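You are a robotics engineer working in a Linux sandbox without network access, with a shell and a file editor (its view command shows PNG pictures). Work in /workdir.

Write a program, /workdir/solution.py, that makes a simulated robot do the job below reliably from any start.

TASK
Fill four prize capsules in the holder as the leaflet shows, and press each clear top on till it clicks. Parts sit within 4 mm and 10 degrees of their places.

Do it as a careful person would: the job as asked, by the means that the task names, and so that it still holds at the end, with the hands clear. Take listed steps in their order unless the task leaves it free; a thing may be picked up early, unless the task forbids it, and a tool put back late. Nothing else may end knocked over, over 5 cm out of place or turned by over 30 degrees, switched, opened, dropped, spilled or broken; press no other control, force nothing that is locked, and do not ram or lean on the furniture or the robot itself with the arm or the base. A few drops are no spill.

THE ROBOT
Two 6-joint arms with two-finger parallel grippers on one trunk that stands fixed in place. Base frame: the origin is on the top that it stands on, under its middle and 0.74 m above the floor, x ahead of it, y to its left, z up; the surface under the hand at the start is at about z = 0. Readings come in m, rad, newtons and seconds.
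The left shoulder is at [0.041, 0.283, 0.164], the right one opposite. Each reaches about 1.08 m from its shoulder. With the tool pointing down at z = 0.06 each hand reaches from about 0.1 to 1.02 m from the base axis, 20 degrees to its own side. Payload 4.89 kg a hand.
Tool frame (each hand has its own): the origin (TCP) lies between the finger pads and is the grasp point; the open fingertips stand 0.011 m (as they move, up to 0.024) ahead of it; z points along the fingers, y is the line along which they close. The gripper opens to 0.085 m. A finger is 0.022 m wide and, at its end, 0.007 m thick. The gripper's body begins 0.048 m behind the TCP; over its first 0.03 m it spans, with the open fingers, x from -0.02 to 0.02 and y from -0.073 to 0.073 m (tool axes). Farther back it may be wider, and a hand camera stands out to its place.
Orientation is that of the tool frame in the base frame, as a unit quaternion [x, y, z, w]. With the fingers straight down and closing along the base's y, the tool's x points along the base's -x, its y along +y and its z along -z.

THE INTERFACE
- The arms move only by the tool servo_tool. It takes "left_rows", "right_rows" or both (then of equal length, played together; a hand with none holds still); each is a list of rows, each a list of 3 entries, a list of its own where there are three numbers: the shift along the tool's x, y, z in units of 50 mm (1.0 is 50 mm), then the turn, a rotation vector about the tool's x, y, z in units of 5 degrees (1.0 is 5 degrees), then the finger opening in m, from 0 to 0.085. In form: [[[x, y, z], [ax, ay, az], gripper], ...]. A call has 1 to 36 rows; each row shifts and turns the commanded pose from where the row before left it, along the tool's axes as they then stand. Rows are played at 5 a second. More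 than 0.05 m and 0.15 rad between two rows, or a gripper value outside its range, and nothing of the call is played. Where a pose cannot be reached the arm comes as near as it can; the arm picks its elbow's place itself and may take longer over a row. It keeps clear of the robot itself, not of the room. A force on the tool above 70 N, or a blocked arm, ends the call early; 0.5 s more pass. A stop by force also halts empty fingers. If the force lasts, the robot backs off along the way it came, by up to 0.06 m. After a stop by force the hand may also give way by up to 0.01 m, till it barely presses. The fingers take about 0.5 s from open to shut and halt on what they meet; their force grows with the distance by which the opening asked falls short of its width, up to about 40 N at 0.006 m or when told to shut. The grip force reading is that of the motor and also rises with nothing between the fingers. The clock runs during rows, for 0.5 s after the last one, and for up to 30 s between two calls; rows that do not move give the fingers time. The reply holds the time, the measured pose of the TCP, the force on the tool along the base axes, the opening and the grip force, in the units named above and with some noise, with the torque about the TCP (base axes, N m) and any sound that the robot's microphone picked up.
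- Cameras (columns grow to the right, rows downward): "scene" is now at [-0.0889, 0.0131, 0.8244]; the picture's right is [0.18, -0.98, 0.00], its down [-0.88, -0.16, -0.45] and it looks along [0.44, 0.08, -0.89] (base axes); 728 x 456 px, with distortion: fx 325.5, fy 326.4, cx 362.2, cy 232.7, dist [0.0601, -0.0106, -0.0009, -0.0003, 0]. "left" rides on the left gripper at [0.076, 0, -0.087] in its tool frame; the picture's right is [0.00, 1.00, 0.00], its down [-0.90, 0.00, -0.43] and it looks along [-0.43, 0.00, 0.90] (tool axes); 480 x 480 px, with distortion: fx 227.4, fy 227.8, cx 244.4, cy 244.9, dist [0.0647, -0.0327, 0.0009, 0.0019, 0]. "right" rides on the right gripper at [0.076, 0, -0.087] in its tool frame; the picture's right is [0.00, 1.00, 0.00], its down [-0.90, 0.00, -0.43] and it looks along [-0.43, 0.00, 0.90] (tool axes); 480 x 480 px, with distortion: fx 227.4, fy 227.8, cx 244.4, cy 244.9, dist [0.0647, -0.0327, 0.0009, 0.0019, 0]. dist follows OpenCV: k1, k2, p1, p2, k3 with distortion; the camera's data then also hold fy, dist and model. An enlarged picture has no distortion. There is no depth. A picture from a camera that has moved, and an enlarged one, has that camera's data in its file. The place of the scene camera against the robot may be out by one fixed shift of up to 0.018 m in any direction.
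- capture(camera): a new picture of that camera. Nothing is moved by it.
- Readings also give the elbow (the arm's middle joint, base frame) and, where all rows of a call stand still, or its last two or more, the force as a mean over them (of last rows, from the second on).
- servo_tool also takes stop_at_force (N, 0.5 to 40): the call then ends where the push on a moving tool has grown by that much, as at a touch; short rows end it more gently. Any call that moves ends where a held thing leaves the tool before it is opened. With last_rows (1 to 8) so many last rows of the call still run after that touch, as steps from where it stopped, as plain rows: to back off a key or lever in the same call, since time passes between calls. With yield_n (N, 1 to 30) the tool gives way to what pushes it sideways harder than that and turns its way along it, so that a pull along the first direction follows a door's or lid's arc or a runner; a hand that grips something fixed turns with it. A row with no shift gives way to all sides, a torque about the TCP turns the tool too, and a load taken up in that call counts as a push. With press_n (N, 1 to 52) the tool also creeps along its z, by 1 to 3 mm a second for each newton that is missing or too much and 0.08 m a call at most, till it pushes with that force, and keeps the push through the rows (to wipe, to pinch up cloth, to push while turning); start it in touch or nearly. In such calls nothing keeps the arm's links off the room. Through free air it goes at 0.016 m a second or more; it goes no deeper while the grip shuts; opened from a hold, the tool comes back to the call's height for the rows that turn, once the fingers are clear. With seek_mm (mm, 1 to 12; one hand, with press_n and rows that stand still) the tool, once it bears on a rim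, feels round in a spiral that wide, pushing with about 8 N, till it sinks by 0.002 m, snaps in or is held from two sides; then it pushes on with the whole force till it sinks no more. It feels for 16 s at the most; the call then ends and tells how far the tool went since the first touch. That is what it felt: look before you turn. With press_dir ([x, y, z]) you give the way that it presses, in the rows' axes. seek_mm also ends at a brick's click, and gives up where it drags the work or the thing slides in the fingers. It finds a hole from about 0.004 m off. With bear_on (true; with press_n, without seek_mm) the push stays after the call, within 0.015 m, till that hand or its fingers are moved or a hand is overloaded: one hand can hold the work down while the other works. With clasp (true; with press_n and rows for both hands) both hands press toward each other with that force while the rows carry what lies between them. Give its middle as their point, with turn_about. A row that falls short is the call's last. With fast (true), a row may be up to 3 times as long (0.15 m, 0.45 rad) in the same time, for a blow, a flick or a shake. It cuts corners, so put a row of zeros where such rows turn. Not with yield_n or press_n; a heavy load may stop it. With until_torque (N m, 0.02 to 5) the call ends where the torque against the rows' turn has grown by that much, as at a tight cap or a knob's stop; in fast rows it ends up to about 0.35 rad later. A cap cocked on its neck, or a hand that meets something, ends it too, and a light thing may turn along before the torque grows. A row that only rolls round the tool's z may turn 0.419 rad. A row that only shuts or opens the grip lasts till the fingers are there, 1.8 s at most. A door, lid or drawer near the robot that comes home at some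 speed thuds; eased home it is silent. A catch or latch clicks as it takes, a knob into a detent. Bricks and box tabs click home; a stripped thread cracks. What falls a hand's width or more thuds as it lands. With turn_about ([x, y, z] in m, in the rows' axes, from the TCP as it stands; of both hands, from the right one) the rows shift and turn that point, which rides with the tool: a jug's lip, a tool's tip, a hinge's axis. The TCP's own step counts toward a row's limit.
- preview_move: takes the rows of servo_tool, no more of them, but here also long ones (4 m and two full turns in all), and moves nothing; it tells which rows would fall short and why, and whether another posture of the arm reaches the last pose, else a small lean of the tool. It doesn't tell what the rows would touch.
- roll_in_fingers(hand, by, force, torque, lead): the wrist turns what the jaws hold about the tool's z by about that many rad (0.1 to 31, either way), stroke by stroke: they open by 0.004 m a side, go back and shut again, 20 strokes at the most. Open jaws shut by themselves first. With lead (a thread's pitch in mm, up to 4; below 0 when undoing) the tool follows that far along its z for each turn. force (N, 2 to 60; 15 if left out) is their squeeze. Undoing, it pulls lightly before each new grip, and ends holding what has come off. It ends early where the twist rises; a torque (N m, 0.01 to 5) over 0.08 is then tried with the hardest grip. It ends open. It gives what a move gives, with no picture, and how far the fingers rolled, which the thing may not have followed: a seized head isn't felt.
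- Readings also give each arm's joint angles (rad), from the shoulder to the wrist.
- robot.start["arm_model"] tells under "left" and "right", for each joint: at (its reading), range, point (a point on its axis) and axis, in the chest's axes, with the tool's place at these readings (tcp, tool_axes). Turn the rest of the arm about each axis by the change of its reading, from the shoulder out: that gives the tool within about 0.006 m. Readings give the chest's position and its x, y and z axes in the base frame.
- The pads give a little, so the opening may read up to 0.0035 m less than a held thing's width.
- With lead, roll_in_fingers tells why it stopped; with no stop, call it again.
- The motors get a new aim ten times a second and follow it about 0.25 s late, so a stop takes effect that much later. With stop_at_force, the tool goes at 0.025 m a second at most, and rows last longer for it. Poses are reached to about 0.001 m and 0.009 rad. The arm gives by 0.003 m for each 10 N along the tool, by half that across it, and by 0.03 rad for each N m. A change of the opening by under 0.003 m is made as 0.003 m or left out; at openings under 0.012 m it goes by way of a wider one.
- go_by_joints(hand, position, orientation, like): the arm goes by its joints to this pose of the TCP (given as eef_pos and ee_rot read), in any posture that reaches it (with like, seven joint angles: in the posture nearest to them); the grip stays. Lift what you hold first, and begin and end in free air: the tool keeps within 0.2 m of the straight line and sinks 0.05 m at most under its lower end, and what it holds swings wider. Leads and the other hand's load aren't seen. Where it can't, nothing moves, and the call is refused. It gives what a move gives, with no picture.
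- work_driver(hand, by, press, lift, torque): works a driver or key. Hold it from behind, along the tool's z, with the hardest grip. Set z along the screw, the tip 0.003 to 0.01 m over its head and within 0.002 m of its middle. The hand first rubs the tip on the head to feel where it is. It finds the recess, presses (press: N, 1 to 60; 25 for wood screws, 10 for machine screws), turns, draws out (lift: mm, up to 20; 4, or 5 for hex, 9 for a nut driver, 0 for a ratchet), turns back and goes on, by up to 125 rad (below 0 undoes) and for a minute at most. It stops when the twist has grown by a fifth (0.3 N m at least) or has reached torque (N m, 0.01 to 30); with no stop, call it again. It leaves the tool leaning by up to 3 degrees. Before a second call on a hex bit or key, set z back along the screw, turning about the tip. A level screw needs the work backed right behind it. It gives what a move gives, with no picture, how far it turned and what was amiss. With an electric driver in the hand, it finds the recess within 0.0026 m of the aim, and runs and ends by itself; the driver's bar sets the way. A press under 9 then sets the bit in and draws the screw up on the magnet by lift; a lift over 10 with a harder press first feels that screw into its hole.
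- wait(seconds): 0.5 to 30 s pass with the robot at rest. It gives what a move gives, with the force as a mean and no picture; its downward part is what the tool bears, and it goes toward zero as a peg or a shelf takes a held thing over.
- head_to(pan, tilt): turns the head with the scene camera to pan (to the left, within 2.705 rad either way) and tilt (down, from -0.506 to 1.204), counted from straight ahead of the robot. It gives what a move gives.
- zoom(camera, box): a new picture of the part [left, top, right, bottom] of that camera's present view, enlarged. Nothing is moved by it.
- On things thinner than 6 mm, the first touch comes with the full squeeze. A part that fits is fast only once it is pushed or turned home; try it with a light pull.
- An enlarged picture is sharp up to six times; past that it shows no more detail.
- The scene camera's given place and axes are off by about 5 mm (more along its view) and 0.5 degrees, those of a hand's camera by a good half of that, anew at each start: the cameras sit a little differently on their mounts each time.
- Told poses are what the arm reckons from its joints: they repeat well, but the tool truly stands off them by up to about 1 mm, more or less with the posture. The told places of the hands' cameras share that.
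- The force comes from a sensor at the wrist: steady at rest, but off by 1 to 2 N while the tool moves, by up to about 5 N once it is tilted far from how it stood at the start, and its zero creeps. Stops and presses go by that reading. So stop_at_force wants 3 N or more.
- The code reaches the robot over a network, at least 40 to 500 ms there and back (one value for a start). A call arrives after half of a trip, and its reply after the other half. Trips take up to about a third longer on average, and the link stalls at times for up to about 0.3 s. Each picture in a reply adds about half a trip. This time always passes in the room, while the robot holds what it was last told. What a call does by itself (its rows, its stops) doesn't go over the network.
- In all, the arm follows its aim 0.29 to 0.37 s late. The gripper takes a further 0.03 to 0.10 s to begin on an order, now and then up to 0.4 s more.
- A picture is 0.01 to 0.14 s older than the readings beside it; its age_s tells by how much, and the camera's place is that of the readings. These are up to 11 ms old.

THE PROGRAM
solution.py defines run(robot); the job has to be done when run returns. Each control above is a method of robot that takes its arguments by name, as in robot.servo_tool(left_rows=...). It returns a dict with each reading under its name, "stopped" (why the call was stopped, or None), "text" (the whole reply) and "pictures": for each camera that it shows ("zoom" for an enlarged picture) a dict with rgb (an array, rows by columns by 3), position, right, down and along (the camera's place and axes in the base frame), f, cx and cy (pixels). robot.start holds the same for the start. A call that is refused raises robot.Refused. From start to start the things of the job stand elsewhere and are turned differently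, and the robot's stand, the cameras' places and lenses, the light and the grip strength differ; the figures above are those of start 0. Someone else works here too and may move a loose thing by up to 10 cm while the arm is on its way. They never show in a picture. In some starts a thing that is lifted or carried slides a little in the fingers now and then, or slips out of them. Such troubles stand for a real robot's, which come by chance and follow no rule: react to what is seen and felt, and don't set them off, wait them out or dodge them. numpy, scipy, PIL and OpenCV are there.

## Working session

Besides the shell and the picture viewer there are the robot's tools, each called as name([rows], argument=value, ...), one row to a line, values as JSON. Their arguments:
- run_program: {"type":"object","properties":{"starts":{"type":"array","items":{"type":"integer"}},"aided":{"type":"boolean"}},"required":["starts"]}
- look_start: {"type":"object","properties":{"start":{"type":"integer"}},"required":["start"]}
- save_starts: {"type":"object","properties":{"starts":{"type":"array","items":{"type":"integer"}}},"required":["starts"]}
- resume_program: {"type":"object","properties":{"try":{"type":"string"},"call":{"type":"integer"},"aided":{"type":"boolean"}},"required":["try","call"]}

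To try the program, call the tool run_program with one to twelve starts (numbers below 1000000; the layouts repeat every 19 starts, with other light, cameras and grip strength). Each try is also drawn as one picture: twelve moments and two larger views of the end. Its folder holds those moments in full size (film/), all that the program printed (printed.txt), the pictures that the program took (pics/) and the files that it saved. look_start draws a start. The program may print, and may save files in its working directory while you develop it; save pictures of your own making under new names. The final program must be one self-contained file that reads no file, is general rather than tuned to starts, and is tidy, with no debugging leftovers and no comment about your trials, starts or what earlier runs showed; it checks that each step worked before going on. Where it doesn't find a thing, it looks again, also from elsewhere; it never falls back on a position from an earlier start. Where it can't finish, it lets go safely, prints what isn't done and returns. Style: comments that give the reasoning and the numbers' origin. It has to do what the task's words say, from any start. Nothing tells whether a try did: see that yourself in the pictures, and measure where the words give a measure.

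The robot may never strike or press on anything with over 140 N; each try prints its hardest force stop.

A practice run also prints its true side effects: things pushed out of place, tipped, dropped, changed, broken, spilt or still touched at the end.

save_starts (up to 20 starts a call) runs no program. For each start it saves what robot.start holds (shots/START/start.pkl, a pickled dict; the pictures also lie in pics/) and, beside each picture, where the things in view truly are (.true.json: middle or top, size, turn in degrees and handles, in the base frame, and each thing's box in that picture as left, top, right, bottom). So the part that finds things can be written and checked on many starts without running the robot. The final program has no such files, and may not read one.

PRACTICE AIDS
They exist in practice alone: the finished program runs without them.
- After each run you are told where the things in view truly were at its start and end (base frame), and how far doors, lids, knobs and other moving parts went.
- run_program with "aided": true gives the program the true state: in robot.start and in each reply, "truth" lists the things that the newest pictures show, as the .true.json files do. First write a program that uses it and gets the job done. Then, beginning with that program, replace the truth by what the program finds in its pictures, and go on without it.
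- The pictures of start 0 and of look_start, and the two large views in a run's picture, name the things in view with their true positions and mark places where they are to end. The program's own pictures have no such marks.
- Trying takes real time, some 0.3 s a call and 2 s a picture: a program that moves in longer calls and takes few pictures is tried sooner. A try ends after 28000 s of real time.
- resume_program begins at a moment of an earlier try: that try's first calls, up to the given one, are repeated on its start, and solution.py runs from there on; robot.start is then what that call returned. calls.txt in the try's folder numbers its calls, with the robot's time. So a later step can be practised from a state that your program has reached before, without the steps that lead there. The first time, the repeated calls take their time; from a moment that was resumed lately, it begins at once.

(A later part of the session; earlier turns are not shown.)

```bash
cd /workdir && ls && ls dev tmp runs && wc -l dev/*.py && cat dev/build.sh
```

```text
dev
pics
runs
shots
solution.py
start0
tmp
dev:
a_head.py
b1_view.py
b2_parts.py
base0.py
build.sh
c_move.py
d_survey.py
e_job.py
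mock.py
off.py
rec.py
tools.py
x_base.py
x_drop.py
x_exp1.py
x_exp2.py
z_debug.py

runs:
002_start0
003_start0
004_start0
005_start0
006_start0
007_start0
008_start0
009_start0
010_start0
011_start0
012_start27
012_start46
012_start65
012_start8
013_start19
013_start23
013_start30
014_start23
015_start19
015_start23
015_start30
015_start36
016_start24
016_start26
017_start26
018_start0
018_start23
018_start8
019_start0
019_start23
019_start8
020_start0
020_start23
020_start26
020_start8
021_start1
021_start10
021_start11
021_start12
021_start2
021_start3
021_start5
021_start6
021_start7
021_start9

tmp:
a.png
b.png
built.py
c.png
cal0.npy
count
fitholder.py
fitprobe.py
grip.py
holders.pkl
holders.py
layouts.pkl
leaf.png
leaf.py
m1.txt
m2.txt
mast.py
ov19.png
ov23.png
ov24.png
ov26.png
ov30.png
ov36.png
r1.py
s1.py
sheet.py
sheet0.png
sheet1.png
sheet2.png
sheet3.png
t1.py
t2.py
t3.py
t4.py
t5.py
t6.py
    59 dev/a_head.py
   163 dev/b1_view.py
   267 dev/b2_parts.py
    63 dev/base0.py
   321 dev/c_move.py
   211 dev/d_survey.py
   523 dev/e_job.py
    64 dev/mock.py
    15 dev/off.py
    24 dev/rec.py
     9 dev/tools.py
    87 dev/x_base.py
    61 dev/x_drop.py
   134 dev/x_exp1.py
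    43 dev/x_exp2.py
   149 dev/z_debug.py
  2193 total
#!/bin/bash
cd /workdir/dev
cat a_head.py b1_view.py b2_parts.py c_move.py d_survey.py e_job.py > ../solution.py
[ "$1" = final ] || cat z_debug.py >> ../solution.py
python3 -c "import ast;ast.parse(open('/workdir/solution.py').read())"
```

```bash
cd /workdir && cat dev/a_head.py dev/e_job.py
```

```text
"""Fill four prize capsules in their holder, as the leaflet shows, and click the tops on.

The leaflet's steps: each cup on the ring of its own colour; heart into blue, die into
pink; star into green, flower into yellow; a clear top on each.

The hand cameras do all the seeing.  A survey from above finds holder, leaflet and parts,
and the holder's rings then serve to calibrate each camera.  Every part is measured from
close by before it is gripped, again in the fingers, and once more where it has been put.

Lengths are in metres and angles in radians, in the base frame unless said otherwise.
"""
import collections
import contextlib
import itertools

import cv2
import numpy as np
from scipy.optimize import minimize
from scipy.spatial.transform import Rotation

UP = np.array([0.0, 0.0, 1.0])
NONE = np.zeros((0, 3))

# ------------------------------------------------------------------ what is to be built
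# Sizes were measured on the parts with the hand cameras and the fingers.

# The holder's frame: x points from the pink and blue rings to the yellow and green ones.
RINGS = {'green': (0.042, -0.042), 'yellow': (0.042, 0.042),
         'blue': (-0.042, -0.042), 'pink': (-0.042, 0.042)}
PRIZES = {'heart': 'blue', 'die': 'pink', 'star': 'green', 'flower': 'yellow'}
PLATE_HALF, PLATE_TOP = 0.083, 0.008
RING_INSIDE, RING_OUTSIDE, RING_TOP = 0.0162, 0.02875, 0.015
CUP_RADIUS, CUP_HEIGHT, CUP_FLOOR, LIP_INSIDE = 0.025, 0.028, 0.004, 0.019
TOP_RADIUS, TOP_HEIGHT = 0.0257, 0.027
TOP_SEAT = 0.031                 # height of a top's rim as it lies loose on its cup
LEAFLET_HALF, LEAFLET_BACK, LEAFLET_HEIGHT = 0.21, 0.193, 0.265


class Trouble(Exception):
    """A step did not work; the caller may try it anew."""


def wrapped(angle, period=2 * np.pi):
    """The angle brought to within half a period of zero."""
    return (angle + period / 2) % period - period / 2


def about_z(angle):
    return Rotation.from_rotvec(angle * UP).as_matrix()


def heading(angle):
    """Level unit vectors at these angles."""
    return np.stack([np.cos(angle), np.sin(angle), np.zeros_like(angle)], -1)


def length(vectors):
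    return np.sqrt((vectors * vectors).sum(-1))



# ------------------------------------------------------------------ the job

YAWS = np.radians(np.arange(-270, 271, 10))
HOVER = 0.05        # this far short of a grip the part is in the middle of the camera's view
CARRY = 0.042       # the height of a carried part's foot: just over the cups in the holder
LIP = PLATE_TOP + CUP_HEIGHT

# The end is the hand's (yaw, pitch) when it lets go; with no yaw the part goes to the table.
Plan = collections.namedtuple('Plan', 'cost hand grip end')


def in_sight(slant, distance):
    """The point of the tool frame at that distance from the camera and that angle to the fingers."""
    return CAMERA_PLACE + distance * np.array([-np.sin(slant), 0.0, np.cos(slant)])


def open_for(thing):
    """An opening that leaves about 6 mm on each side."""
    return thing.model.width + 0.013


def off_middle(thing, closing):
    """How far along that closing line the thing's middle lies from halfway between the pads."""
    extent = thing.model.points @ (closing @ thing.axes)
    return -(extent.max() + extent.min()) / 2


def grip_pose(thing, floor, reach, yaw, pitch):
    """The pose whose fingertips go past the thing's waist by that reach, if the floor allows.

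    A leaning finger dips a corner; the thing is then taken nearer to that corner.
    """
    waist = thing.place + thing.model.waist * thing.axes[:, 2]
    height, dip, level = waist[2] - floor - 0.0018, abs(np.sin(pitch)), np.cos(pitch)
    corner = min(0.011, (height - 0.001 * level) / (dip + 1e-9))
    reach = min(reach, (height - corner * dip) / level)
    return pose_with(np.array([np.sign(pitch) * (corner - 0.011), off_middle(thing, heading(yaw + np.pi / 2)),
                               fingertip(thing.model.width) - reach]), waist, yaw, pitch)


def square_yaws(kind, axes):
    """The hand's yaws at which the pads sit square on a part with these axes."""
    if kind not in PRIZES:
        return YAWS
    # The heart is narrowest along its axis and across its slanting sides.
    angles = {'heart': (90, 42, 138, 0), 'die': (0, 90)}.get(kind, (18, 54, 90, 126, 162))
    yaws = yaw_of(axes) + np.radians(angles)
    if abs(axes[2, 2]) < 0.5:       # on edge: closing along its face, so that it can be rolled flat
        yaws = np.arctan2(axes[1, 2:], axes[0, 2:])
    yaws = (yaws + np.pi * np.arange(-3, 3)[:, None]).ravel()
    return yaws[abs(yaws) < 4.8]


class Job:
    """The leaflet's steps.  Only one arm is out at a time, and the other one parked."""

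    def __init__(self, robot):
        self.robot, self.table = robot, Table(robot)
        self.hand = self.table.hands[0]
        self.misses = []        # things that were not there when looked at from close by
        self.scene = None       # where the part in work was last known to be
        self.cups = {}          # how far each cup stands from the middle of its ring

    def use(self, hand):
        if hand is not self.hand:
            self.hand.park()
            self.hand = hand
        return hand

    # -------------------------------------------------------------- looking about

    def view_pose(self, point, slant, distance, gap, yaw=None, pitch=0.0):
        """A free pose with that point in plain sight, as near to that yaw and pitch as can be."""
        hand = self.hand
        poses = np.array([pose_with(in_sight(slant, distance), point, each, lean)
                          for each in YAWS for lean in pitch + np.array([0, 0.2, -0.2, 0.4, -0.4])])
        cost = (hand.choice(poses, gap) + abs(poses[:, 3] - (hand.pose[3] if yaw is None else yaw))
                + 4 * abs(poses[:, 4] - pitch))
        rays = np.linspace(point, poses[:, :3] + tool_axes(poses) @ CAMERA_PLACE, 15, axis=1)
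        cost += 6 * (np.minimum(to_mast(rays), self.table.to_fixtures(rays))[:, 3:].min(1) < 0.02)
        if np.isinf(cost.min()):
            raise Trouble(f'the {hand.name} hand cannot look at {np.round(point, 2)}')
        return poses[cost.argmin()]

    def views_from(self, poses):
        views = []
        for pose in poses:
            with contextlib.suppress(Trouble):      # the other views make up for one
                self.hand.travel(pose() if callable(pose) else pose, gap=0.085)
                views.append(self.hand.look())
        return views

    def survey(self, turn=0.0):
        """Whole pictures of the table, from four poses of each hand that keep over the leaflet."""
        views = []
        for hand in sorted(self.table.hands, key=lambda hand: hand is not self.hand):
            self.use(hand)
            poses = np.array([[0.3, 0.4, 0.24, turn, 0.45], [0.47, 0.38, 0.27, turn, 0.2],
                              [0.44, 0.1, 0.27, turn, 0.2], [0.24, 0.14, 0.24, turn, 0.45]])
            seen = self.views_from(poses * [1, hand.side, 1, hand.side, 1])
            if not seen:
                raise Trouble(f'the {hand.name} hand cannot get over the table')
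            if hand.grey is None:
                hand.grey = np.median([view.rgb[:FINGER_ROW] for view in seen], (0, 1, 2))
            views += seen
        return views

    def look_over(self, point, yaw=None):
        """A whole picture of the 15 cm round a point."""
        self.hand.travel(self.view_pose(np.r_[point[:2], 0.0], 0.12, 0.27, 0.085, yaw), gap=0.085)
        return self.hand.look()

    def comb(self):
        """Pictures from lower down and from other sides than those of the survey."""
        views = []
        for hand in sorted(self.table.hands, key=lambda hand: hand is not self.hand):
            self.use(hand)
            for x, y in ((0.2, 0.5), (0.45, 0.45), (0.4, 0.15), (0.15, 0.25), (0.0, 0.18), (0.12, 0.03)):
                with contextlib.suppress(Trouble):
                    views.append(self.look_over([x, hand.side * y], -hand.side * 1.2))
        return views

    def calibrate(self):
        """Looks at the empty holder from four sides, to place it and to correct the camera."""
        hand, middle = self.hand, on_holder(self.table.holder, PLATE_TOP * UP)
        for turn in (0.0, 0.5):
            views = []
            for yaw, slant, pitch in ((-2.0, 0.1, 0.0), (-0.7, 0.22, 0.3), (0.6, 0.1, 0.0), (1.9, 0.22, 0.2)):
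                with contextlib.suppress(Trouble):
                    hand.travel(self.view_pose(middle, slant, 0.2, 0.085, hand.side * (yaw + turn), pitch))
                    views.append(hand.look(middle, 0.1))
            if len(views) >= 3:
                holder, mount, share = fit_holder(views, self.table.holder)
                if share > 0.7:
                    hand.holder, hand.mount, self.table.holder = holder, mount, holder
                    return
        raise Trouble(f'the {hand.name} camera cannot be calibrated on the holder')

    def prepare(self):
        table, views = self.table, []
        for hand in table.hands:
            # The hands start over the leaflet: first up, then out to the sides.
            hand.play(np.r_[hand.place[:2], 0.36, 0.0, 0.0], hand.parking)
        for turn in (0.0, -0.5, 0.5):
            views += self.survey(turn)
            chart = Chart(views, table)
            table.holder = chart.holder()
            table.leaflet = None if table.holder is None else chart.leaflet(table.holder)
            if table.leaflet is not None:
                break
        else:
            raise Trouble('the holder and the leaflet are not both to be seen')
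        for hand in sorted(table.hands, key=lambda hand: hand is not self.hand):
            self.use(hand)
            self.calibrate()
        table.note([view.use_mount(view.hand.mount) for view in views])

    def find(self, kind, colour):
        """The likeliest thing of that kind, and of the tops the nearest to that ring."""
        ring = ring_middle(self.table.holder, colour)

        def belief(thing):
            doubts = sum(miss.kind == kind and length(miss.place - thing.place) < 0.02 for miss in self.misses)
            return min(thing.score, 0.8) * 0.6 ** doubts
        for search, least in ((None, 0.45), (self.survey, 0.3), (self.comb, 0.0)):
            if search:
                self.table.note(search())
            things = [thing for thing in self.table.loose if thing.kind == kind and belief(thing) > least]
            if things:
                thing = max(things, key=lambda thing: belief(thing) - 0.3 * length(thing.place - ring))
                self.scene = thing.place
                return thing
        raise Trouble(f'no {kind} is to be seen')

    def inspect(self, thing):
        """Measures a loose thing from where the hand is."""
        table, kind = self.table, thing.kind
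        view = self.hand.look(thing.place, thing.model.radius + 0.018)
        sight = measure(view, kind, thing.place, table.floor_under(kind, thing.place))
        if sight.quality < 0.45:
            table.loose.remove(thing)
            self.misses.append(thing)
            raise Trouble(f'the {kind} is not where it was seen')
        if kind in ('star', 'flower') and sight.axes[2, 2] > 0.9:
            turn = None if table.ring_at(sight.place) else loop_side(view, kind, sight)
            change = yaw_of(thing.axes) - yaw_of(sight.axes)
            if turn is None and thing.keyed and length(sight.place - thing.place) < 0.005:
                turn = change - wrapped(change, thing.model.period)
            thing.keyed = turn is not None
            sight = sight._replace(axes=sight.axes @ about_z(turn or 0.0))
        thing.place, thing.axes, thing.score = sight.place, sight.axes, 1.0
        table.loose = [other for other in table.loose
                       if other is thing or length((other.place - thing.place)[:2]) > 0.015]
        return view

    # -------------------------------------------------------------- moving parts

    def grips(self, hand, thing, yaws, pitches, reach):
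        """Poses for gripping a thing, and what each costs."""
        floor = thing.place[2] - thing.model.depth(thing.axes)
        poses = np.array([grip_pose(thing, floor, reach, yaw, pitch) for yaw in yaws for pitch in pitches])
        cost = sum(hand.choice(backed(poses, back), open_for(thing), thing) for back in (0, HOVER)) / 2
        # Changing arms takes time, and an arm works best on its own side.
        return poses, (cost + 0.3 * abs(poses[:, 3] - hand.pose[3]) + (hand is not self.hand)
                       + 12 * max(0.0, -hand.side * thing.place[1] - 0.05))

    def goal(self, hand, kind, colour):
        """Where the part's middle is let go over that ring.

        Open fingers don't fit into a cup: they hold a prize by its upper 6 mm and stop
        1.5 mm over the lip, from where it settles on the cup's floor.
        """
        half = MODELS[kind].depth(np.eye(3))
        height = LIP + 0.0075 - half if kind in PRIZES else half + (TOP_SEAT if kind == 'top' else PLATE_TOP)
        shift = self.cups[colour] if kind == 'top' else 0.0
        return np.r_[ring_middle(hand.holder, colour)[:2] + shift, height]

    def direct_plan(self, hand, thing, colour):
        """An upright grip that takes the thing straight to its place."""
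        kind, model = thing.kind, thing.model
        reach = 0.006 - model.depth(np.eye(3)) if kind in PRIZES else 0.0095
        grips, cost = self.grips(hand, thing, square_yaws(kind, thing.axes), [0.0], reach)
        yaws = square_yaws(kind, about_z(hand.holder[2]))
        tcp = self.goal(hand, kind, colour) + (grips[0, 2] - thing.place[2] + 0.002) * UP
        turns = yaws - grips[:, 3:4]
        cost = cost[:, None] + 0.2 * abs(turns) + hand.choice(
            np.array([np.r_[tcp, yaw, 0.0] for yaw in yaws]), open_for(thing), thing)
        if kind in PRIZES:
            miss = turns + yaw_of(thing.axes) - hand.holder[2]
            cost[abs(wrapped(miss, 2 * np.pi if thing.keyed else model.period)) > 0.01] = np.inf
        first, last = np.unravel_index(cost.argmin(), cost.shape)
        return Plan(cost.min(), hand, grips[first], (yaws[last], 0.0))

    def aside_plan(self, hand, thing):
        """A grip, leaning if need be, to set the thing down in the open, rolled over if it is tumbled."""
        square = square_yaws(thing.kind, thing.axes)
        reach = 0.004 if thing.kind in PRIZES else 0.0095
        plans = []
        for yaws, extra in ((square, 0.0), (YAWS, 2.0)):
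            grips, cost = self.grips(hand, thing, yaws, np.arange(-0.8, 0.81, 0.2), reach)
            cost = cost + extra + 4 * abs(grips[:, 4])
            plans.append(Plan(cost.min() + 8, hand, grips[cost.argmin()], (None, grips[cost.argmin(), 4])))
        if thing.axes[2, 2] < 0.5 and thing.place[2] - thing.model.depth(thing.axes) < 0.001:
            # Gripped at one lean and let go at the other, it turns by 75 degrees and tips the rest.
            for first, last in ((0.75, -0.55), (-0.55, 0.75)):
                grips, cost = self.grips(hand, thing, square, [first], 0.001)
                ends = tool_axes(np.column_stack([grips[:, :4], np.full(len(grips), last)]))
                rises = np.einsum('nj,nij,i->n', ends[:, 2], tool_axes(grips), thing.axes[:, 2])
                cost[rises < thing.axes[2, 2] + 0.5] = np.inf
                plans.append(Plan(cost.min(), hand, grips[cost.argmin()], (None, last)))
        return min(plans, key=lambda plan: plan.cost)

    def approach(self, thing, colour):
        """Plans and looks by turns, till the hand hovers over the grip that it is going to take."""
        start = self.hand.pose
        for looks in range(7):
            plans = [self.aside_plan(hand, thing) for hand in self.table.hands]
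            if colour and thing.axes[2, 2] > 0.9:
                plans += [self.direct_plan(hand, thing, colour) for hand in self.table.hands]
            plan = min(plans, key=lambda plan: plan.cost)
            if np.isinf(plan.cost):
                return None
            hand, hover = plan.hand, backed(plan.grip, HOVER)
            if looks in (1, 2) and not thing.keyed and thing.axes[2, 2] > 0.9:
                # The prize hides its own loop: look down on it from another side.
                hand, hover = self.hand, self.view_pose(thing.place, 0.2, 0.15, open_for(thing),
                                                        start[3] + (1.5 if looks == 1 else -1.5))
            elif looks and hand is self.hand and length((hand.pose - hover) / [0.01, 0.01, 0.01, 0.25, 0.1]) < 1:
                return plan
            self.use(hand).travel(hover, gap=open_for(thing))
            self.inspect(thing)
        raise Trouble(f'the {thing.kind} does not look the same twice')

    def pick(self, thing, grip):
        hand, model = self.hand, thing.model
        hand.play(backed(grip, 0.036))
        if hand.land(grip) > 0.003:
            hand.failed.append(grip)
            raise Trouble(f'the fingers met something on their way to the {thing.kind}')
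        hand.set_gap(model.width - 0.004)
        if not hand.holds() or not -0.004 < hand.gap - model.width < 0.008:
            raise Trouble(f'the fingers missed the {thing.kind}')
        rise = max(0.015, CARRY - (thing.place[2] - model.depth(thing.axes)))
        self.table.loose.remove(thing)
        thing.place, thing.axes = (thing.place - hand.place) @ hand.axes, hand.axes.T @ thing.axes
        thing.place[1] = off_middle(thing, np.array([0.0, 1.0, 0.0]))     # closing has centred it
        hand.load = thing
        lifts = np.array([raised(backed(hand.pose, back), rise - back * np.cos(grip[4])) for back in (0, 0.025, 0.05)])
        hand.play(raised(hand.pose, 0.006), lifts[(hand.room(lifts, hand.gap) > 0).argmax()], step=0.012)
        self.check_load()

    def check_load(self):
        """Makes sure that the part is still held, and measures how."""
        hand, thing = self.hand, self.hand.load
        place, axes = hand.place + hand.axes @ thing.place, hand.axes @ thing.axes
        if not hand.holds():
            raise Trouble(f'the {thing.kind} slipped out of the fingers')
        sight = measure_held(hand.look(place, thing.model.radius + 0.012), thing.kind, place, axes, hand.axes)
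        if sight.quality > 0.45:
            thing.place, thing.axes = (sight.place - hand.place) @ hand.axes, hand.axes.T @ sight.axes

    def put(self, pose):
        """Lowers the load to that pose, or till it touches.  Returns how far short it ended."""
        self.hand.play(raised(pose, max(0.009, self.hand.place[2] - pose[2] - 0.005)), step=0.01)
        short = self.hand.land(pose)
        if not self.hand.holds():
            raise Trouble(f'the {self.hand.load.kind} slipped out of the fingers')
        return short

    def let_go(self):
        hand, thing = self.hand, self.hand.load
        thing.place, thing.axes, hand.load = hand.place + hand.axes @ thing.place, hand.axes @ thing.axes, None
        # It comes to rest on whichever side is nearest to lying flat.
        side = abs(thing.axes[2]).argmax()
        down = thing.axes[:, side] * np.sign(thing.axes[2, side])
        thing.axes = Rotation.align_vectors([UP], [down])[0].as_matrix() @ thing.axes
        thing.place[2] = self.table.floor_under(thing.kind, thing.place) + thing.model.depth(thing.axes)
        self.table.loose.append(thing)
        self.scene = thing.place
        hand.set_gap(hand.gap + (0.008 if thing.kind in PRIZES else 0.012))
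        hand.withdraw(0.025 if hand.place[2] > 0.055 and thing.kind in PRIZES else HOVER)

    def set_aside(self, pitch):
        """Sets the load down at that lean, on an open spot from where it can be taken in any way."""
        hand, thing, table = self.hand, self.hand.load, self.table
        spots = GRID[::14, ::14].reshape(-1, 3)
        spots = spots[(table.to_things(spots) > 0.065) & (table.to_fixtures(spots) > 0.06) & (spots[:, 0] > 0.1)]
        far = length(spots[:, :2] - hand.place[:2]) + length(spots[:, :2] - table.holder[:2])
        hand.load = None
        choices = []
        for spot, distance in sorted(zip(spots, far), key=lambda entry: entry[1])[:80]:
            blocked = hand.room(np.array([np.r_[spot[:2], 0.025, yaw, 0.0] for yaw in YAWS[9:45:2]]), 0.064) < 0
            poses = np.array([pose_with(thing.place, spot, yaw, pitch) for yaw in YAWS])
            axes = tool_axes(poses)
            lowest = fingertip(hand.gap) * np.cos(pitch) + 0.011 * abs(np.sin(pitch))
            poses[:, 2] = max(poses[0, 2] + thing.model.depth(axes[0] @ thing.axes) - 0.001, lowest + 0.001)
            cost = (hand.choice(poses, open_for(thing)) + hand.choice(backed(poses, HOVER), open_for(thing))
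                    + hand.choice(raised(poses, CARRY), hand.gap) + 0.3 * abs(YAWS - hand.pose[3]))
            if thing.kind in PRIZES:
                cost += 0.6 * abs(wrapped(np.array([yaw_of(each @ thing.axes) for each in axes]) - table.holder[2]))
            choices.append((cost.min() + 8 * blocked.mean() + 8 * distance, poses[cost.argmin()]))
        hand.load = thing
        cost, pose = min(choices, key=lambda entry: entry[0], default=(np.inf, None))
        if np.isinf(cost):
            raise Trouble(f'there is no room to set the {thing.kind} down')
        hand.travel(raised(pose, CARRY))
        self.put(pose)
        self.let_go()

    def set_in(self, colour, yaw):
        """Puts the load in its place on that ring.  Returns False if it is held too crookedly."""
        hand, thing = self.hand, self.hand.load
        goal = self.goal(hand, thing.kind, colour)
        hand.travel(pose_with(thing.place, np.r_[goal[:2], CARRY + thing.model.depth(np.eye(3))], yaw))
        self.check_load()
        if (hand.axes @ thing.axes)[2, 2] < np.cos(0.2):
            return False
        if thing.kind in PRIZES:
            yaw += wrapped(hand.holder[2] - yaw_of(hand.axes @ thing.axes), thing.model.period)
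            pose = pose_with(thing.place, goal, yaw)
            pose[2] = LIP + 0.0008 + fingertip(hand.gap)
            self.put(pose)
        else:
            # Aimed a little too deep, it ends in touch even if it has slid in the fingers.
            self.put(pose_with(thing.place, goal - 0.0015 * UP, yaw))
        self.let_go()
        return True

    def bring(self, thing, colour=None):
        """Moves a thing to that ring, or to a better place on the table where that cannot be done at once."""
        plan = self.approach(thing, colour)
        if plan is None:
            others = [other for other in self.table.loose if other is not thing
                      and length(other.place - thing.place) < 0.09 and not self.table.ring_at(other.place)]
            if not colour or not others:
                raise Trouble(f'there is no way to grip the {thing.kind}')
            self.bring(min(others, key=lambda other: length(other.place - thing.place)))
            return
        self.pick(thing, plan.grip)
        yaw, pitch = plan.end
        if yaw is None or not self.set_in(colour, yaw):
            self.set_aside(pitch)

    # -------------------------------------------------------------- the leaflet's steps
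    # Each does what comes next for its part, and returns True once the result is checked.

    def cup_offset(self, view, colour):
        """How far the cup stands from the middle of its ring, or None if none stands upright there."""
        middle = ring_middle(self.hand.holder, colour) + CUP_HEIGHT / 2 * UP
        sight = fit_round(view, colour, middle, np.eye(3), 0.003 * np.eye(3)[:2], 0.03 * np.eye(3)[:2], (24, 12, 5, 3))
        return (sight.place - middle)[:2] if sight.quality > 0.5 and sight.axes[2, 2] > np.cos(0.1) else None

    def seat_cup(self, colour):
        cup = self.find(colour, colour)
        if self.table.ring_at(cup.place) == colour:
            self.hand.travel(self.view_pose(cup.place, 0.3, 0.15, self.hand.gap))
            offset = self.cup_offset(self.hand.look(cup.place, 0.036), colour)
            if offset is not None and length(offset) < 0.002:
                self.table.loose.remove(cup)
                self.table.built[colour], self.cups[colour] = LIP, offset
                self.table.placed.add(colour)
                return True
        self.bring(cup, colour)
        return False

    def nudge(self, middle, offset, turn):
        """Drags a prize in its cup by bearing on it with the shut fingertips.

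        They have 2 mm of play each way inside the lip.  The hand turns about its own axis,
        which swings the prize's offset round as well; the stroke allows for that.
        """
        hand, spin = self.hand, about_z(turn)[:2, :2]
        stroke = -2 * np.linalg.solve(np.eye(2) + spin, spin @ offset)
        stroke *= min(1.0, 0.004 / length(stroke))
        starts = np.array([np.r_[middle[:2] - stroke / 2, LIP + 0.008 + fingertip(0), yaw, 0.0] for yaw in YAWS])
        cost = (hand.choice(starts, 0.0) + hand.choice(starts + [0, 0, 0, turn, 0], 0.0)
                + abs(YAWS - hand.pose[3]))
        start = starts[cost.argmin()]
        hand.travel(start, gap=0.0)
        if hand.land(np.r_[start[:2], middle[2] + 0.0015 + fingertip(0), start[3:]]) < 0.003:
            hand.play(still=3, press_n=4)
            hand.play(hand.pose + np.r_[stroke, 0.0, turn, 0.0], step=0.002, press_n=4)
        hand.play(np.r_[hand.pose[:2], start[2], hand.pose[3:]], step=0.01)

    def fill_cup(self, kind):
        colour = PRIZES[kind]
        prize = self.find(kind, colour)
        if self.table.ring_at(prize.place) != colour:
            self.bring(prize, colour)
            return False
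        hand = self.hand
        ring = ring_middle(hand.holder, colour)
        for strokes in range(10):
            # From straight above, the ceiling lights would glare on the prize's face.
            hand.travel(self.view_pose(ring + 0.012 * UP, 0.25, 0.15, 0.0), gap=0.0)
            cup = self.cup_offset(self.inspect(prize), colour)
            if cup is not None:
                self.cups[colour] = cup
            offset = (prize.place - ring)[:2]
            turn = wrapped(hand.holder[2] - yaw_of(prize.axes), prize.model.period)
            if prize.axes[2, 2] < 0.9:
                raise Trouble(f'the {kind} lies tumbled in its cup')
            # Allowed are 4 mm and 10 degrees; the rest is kept for errors of measurement.
            leeway = 1.0 if strokes < 4 else 1.6
            if length(offset) < 0.0015 * leeway and abs(turn) < np.radians(4) * leeway:
                self.table.loose.remove(prize)
                self.table.placed.add(kind)
                return True
            self.nudge(np.r_[ring[:2], prize.post()[2]], offset, turn)
        raise Trouble(f'the {kind} will not stay in the middle of its cup')

    def close_capsule(self, colour):
        top, clicks = self.find('top', colour), self.table.clicks
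        if self.table.ring_at(top.place) != colour:
            self.bring(top, colour)
            if self.table.ring_at(top.place) != colour:
                return False
        hand = self.hand
        apex = self.goal(hand, 'top', colour) + TOP_HEIGHT / 2 * UP
        poses = np.array([np.r_[apex + (0.012 + fingertip(0)) * UP, yaw, 0.0] for yaw in YAWS])
        above = poses[(hand.choice(poses, 0.0) + abs(YAWS - hand.pose[3])).argmin()]
        hand.travel(above, gap=0.0)
        hand.land(raised(above, -0.013))
        # A top that has caught on the cup's lip stands some 4 mm too high.
        if hand.place[2] - fingertip(0) < apex[2] + 0.002:
            for force in (15, 30, 42, 52):
                if self.table.clicks == clicks:
                    hand.play(still=7, press_n=force)
        hand.play(raised(above, 0.02), step=0.01)
        if self.table.clicks == clicks:
            self.bring(top, colour)
            return False
        self.table.loose.remove(top)
        self.table.built[colour] = apex[2]
        return True

    def recover(self):
        """Lets go of what is held, gets clear, and looks what has become of the things near by."""
        hand = self.hand
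        if hand.load is not None and hand.holds():
            with contextlib.suppress(Trouble):
                self.set_aside(hand.pose[4])
        if hand.load is not None and hand.holds():
            hand.land(raised(hand.pose, -hand.place[2]))
            self.let_go()
        if hand.load is not None:
            self.scene, hand.load = hand.place, None
        if hand.opening > 0.01 and hand.place[2] < 0.05:
            hand.set_gap(min(0.085, hand.gap + 0.012))
        if hand.place[2] < 0.07:
            hand.withdraw(0.04)
        with contextlib.suppress(Trouble):
            self.table.note([self.look_over(self.scene)])

    def persist(self, step, part):
        """Repeats a step till it is done, recovering from what goes wrong on the way."""
        for _ in range(14):
            try:
                if step(part):
                    return
            except (Trouble, self.robot.Refused) as trouble:
                print(f'{part}: {trouble}')
                self.recover()
        raise Trouble('it did not work in 14 attempts')


def run(robot):
    job = Job(robot)
    steps = ([(job.seat_cup, colour, f'the {colour} cup on its ring') for colour in RINGS]
             + [(job.fill_cup, kind, f'the {kind} in the {colour} cup') for kind, colour in PRIZES.items()]
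             + [(job.close_capsule, colour, f'a top clicked on the {colour} cup') for colour in RINGS])
    try:
        job.prepare()
        while steps:
            job.persist(*steps[0][:2])
            steps.pop(0)
        print('All four capsules are filled and closed.')
    except (Trouble, robot.Refused) as trouble:
        print(f'Stopped: {trouble}.  Not done: {"; ".join(words for _, _, words in steps)}.')
    with contextlib.suppress(Trouble, robot.Refused):
        job.hand.park()
```

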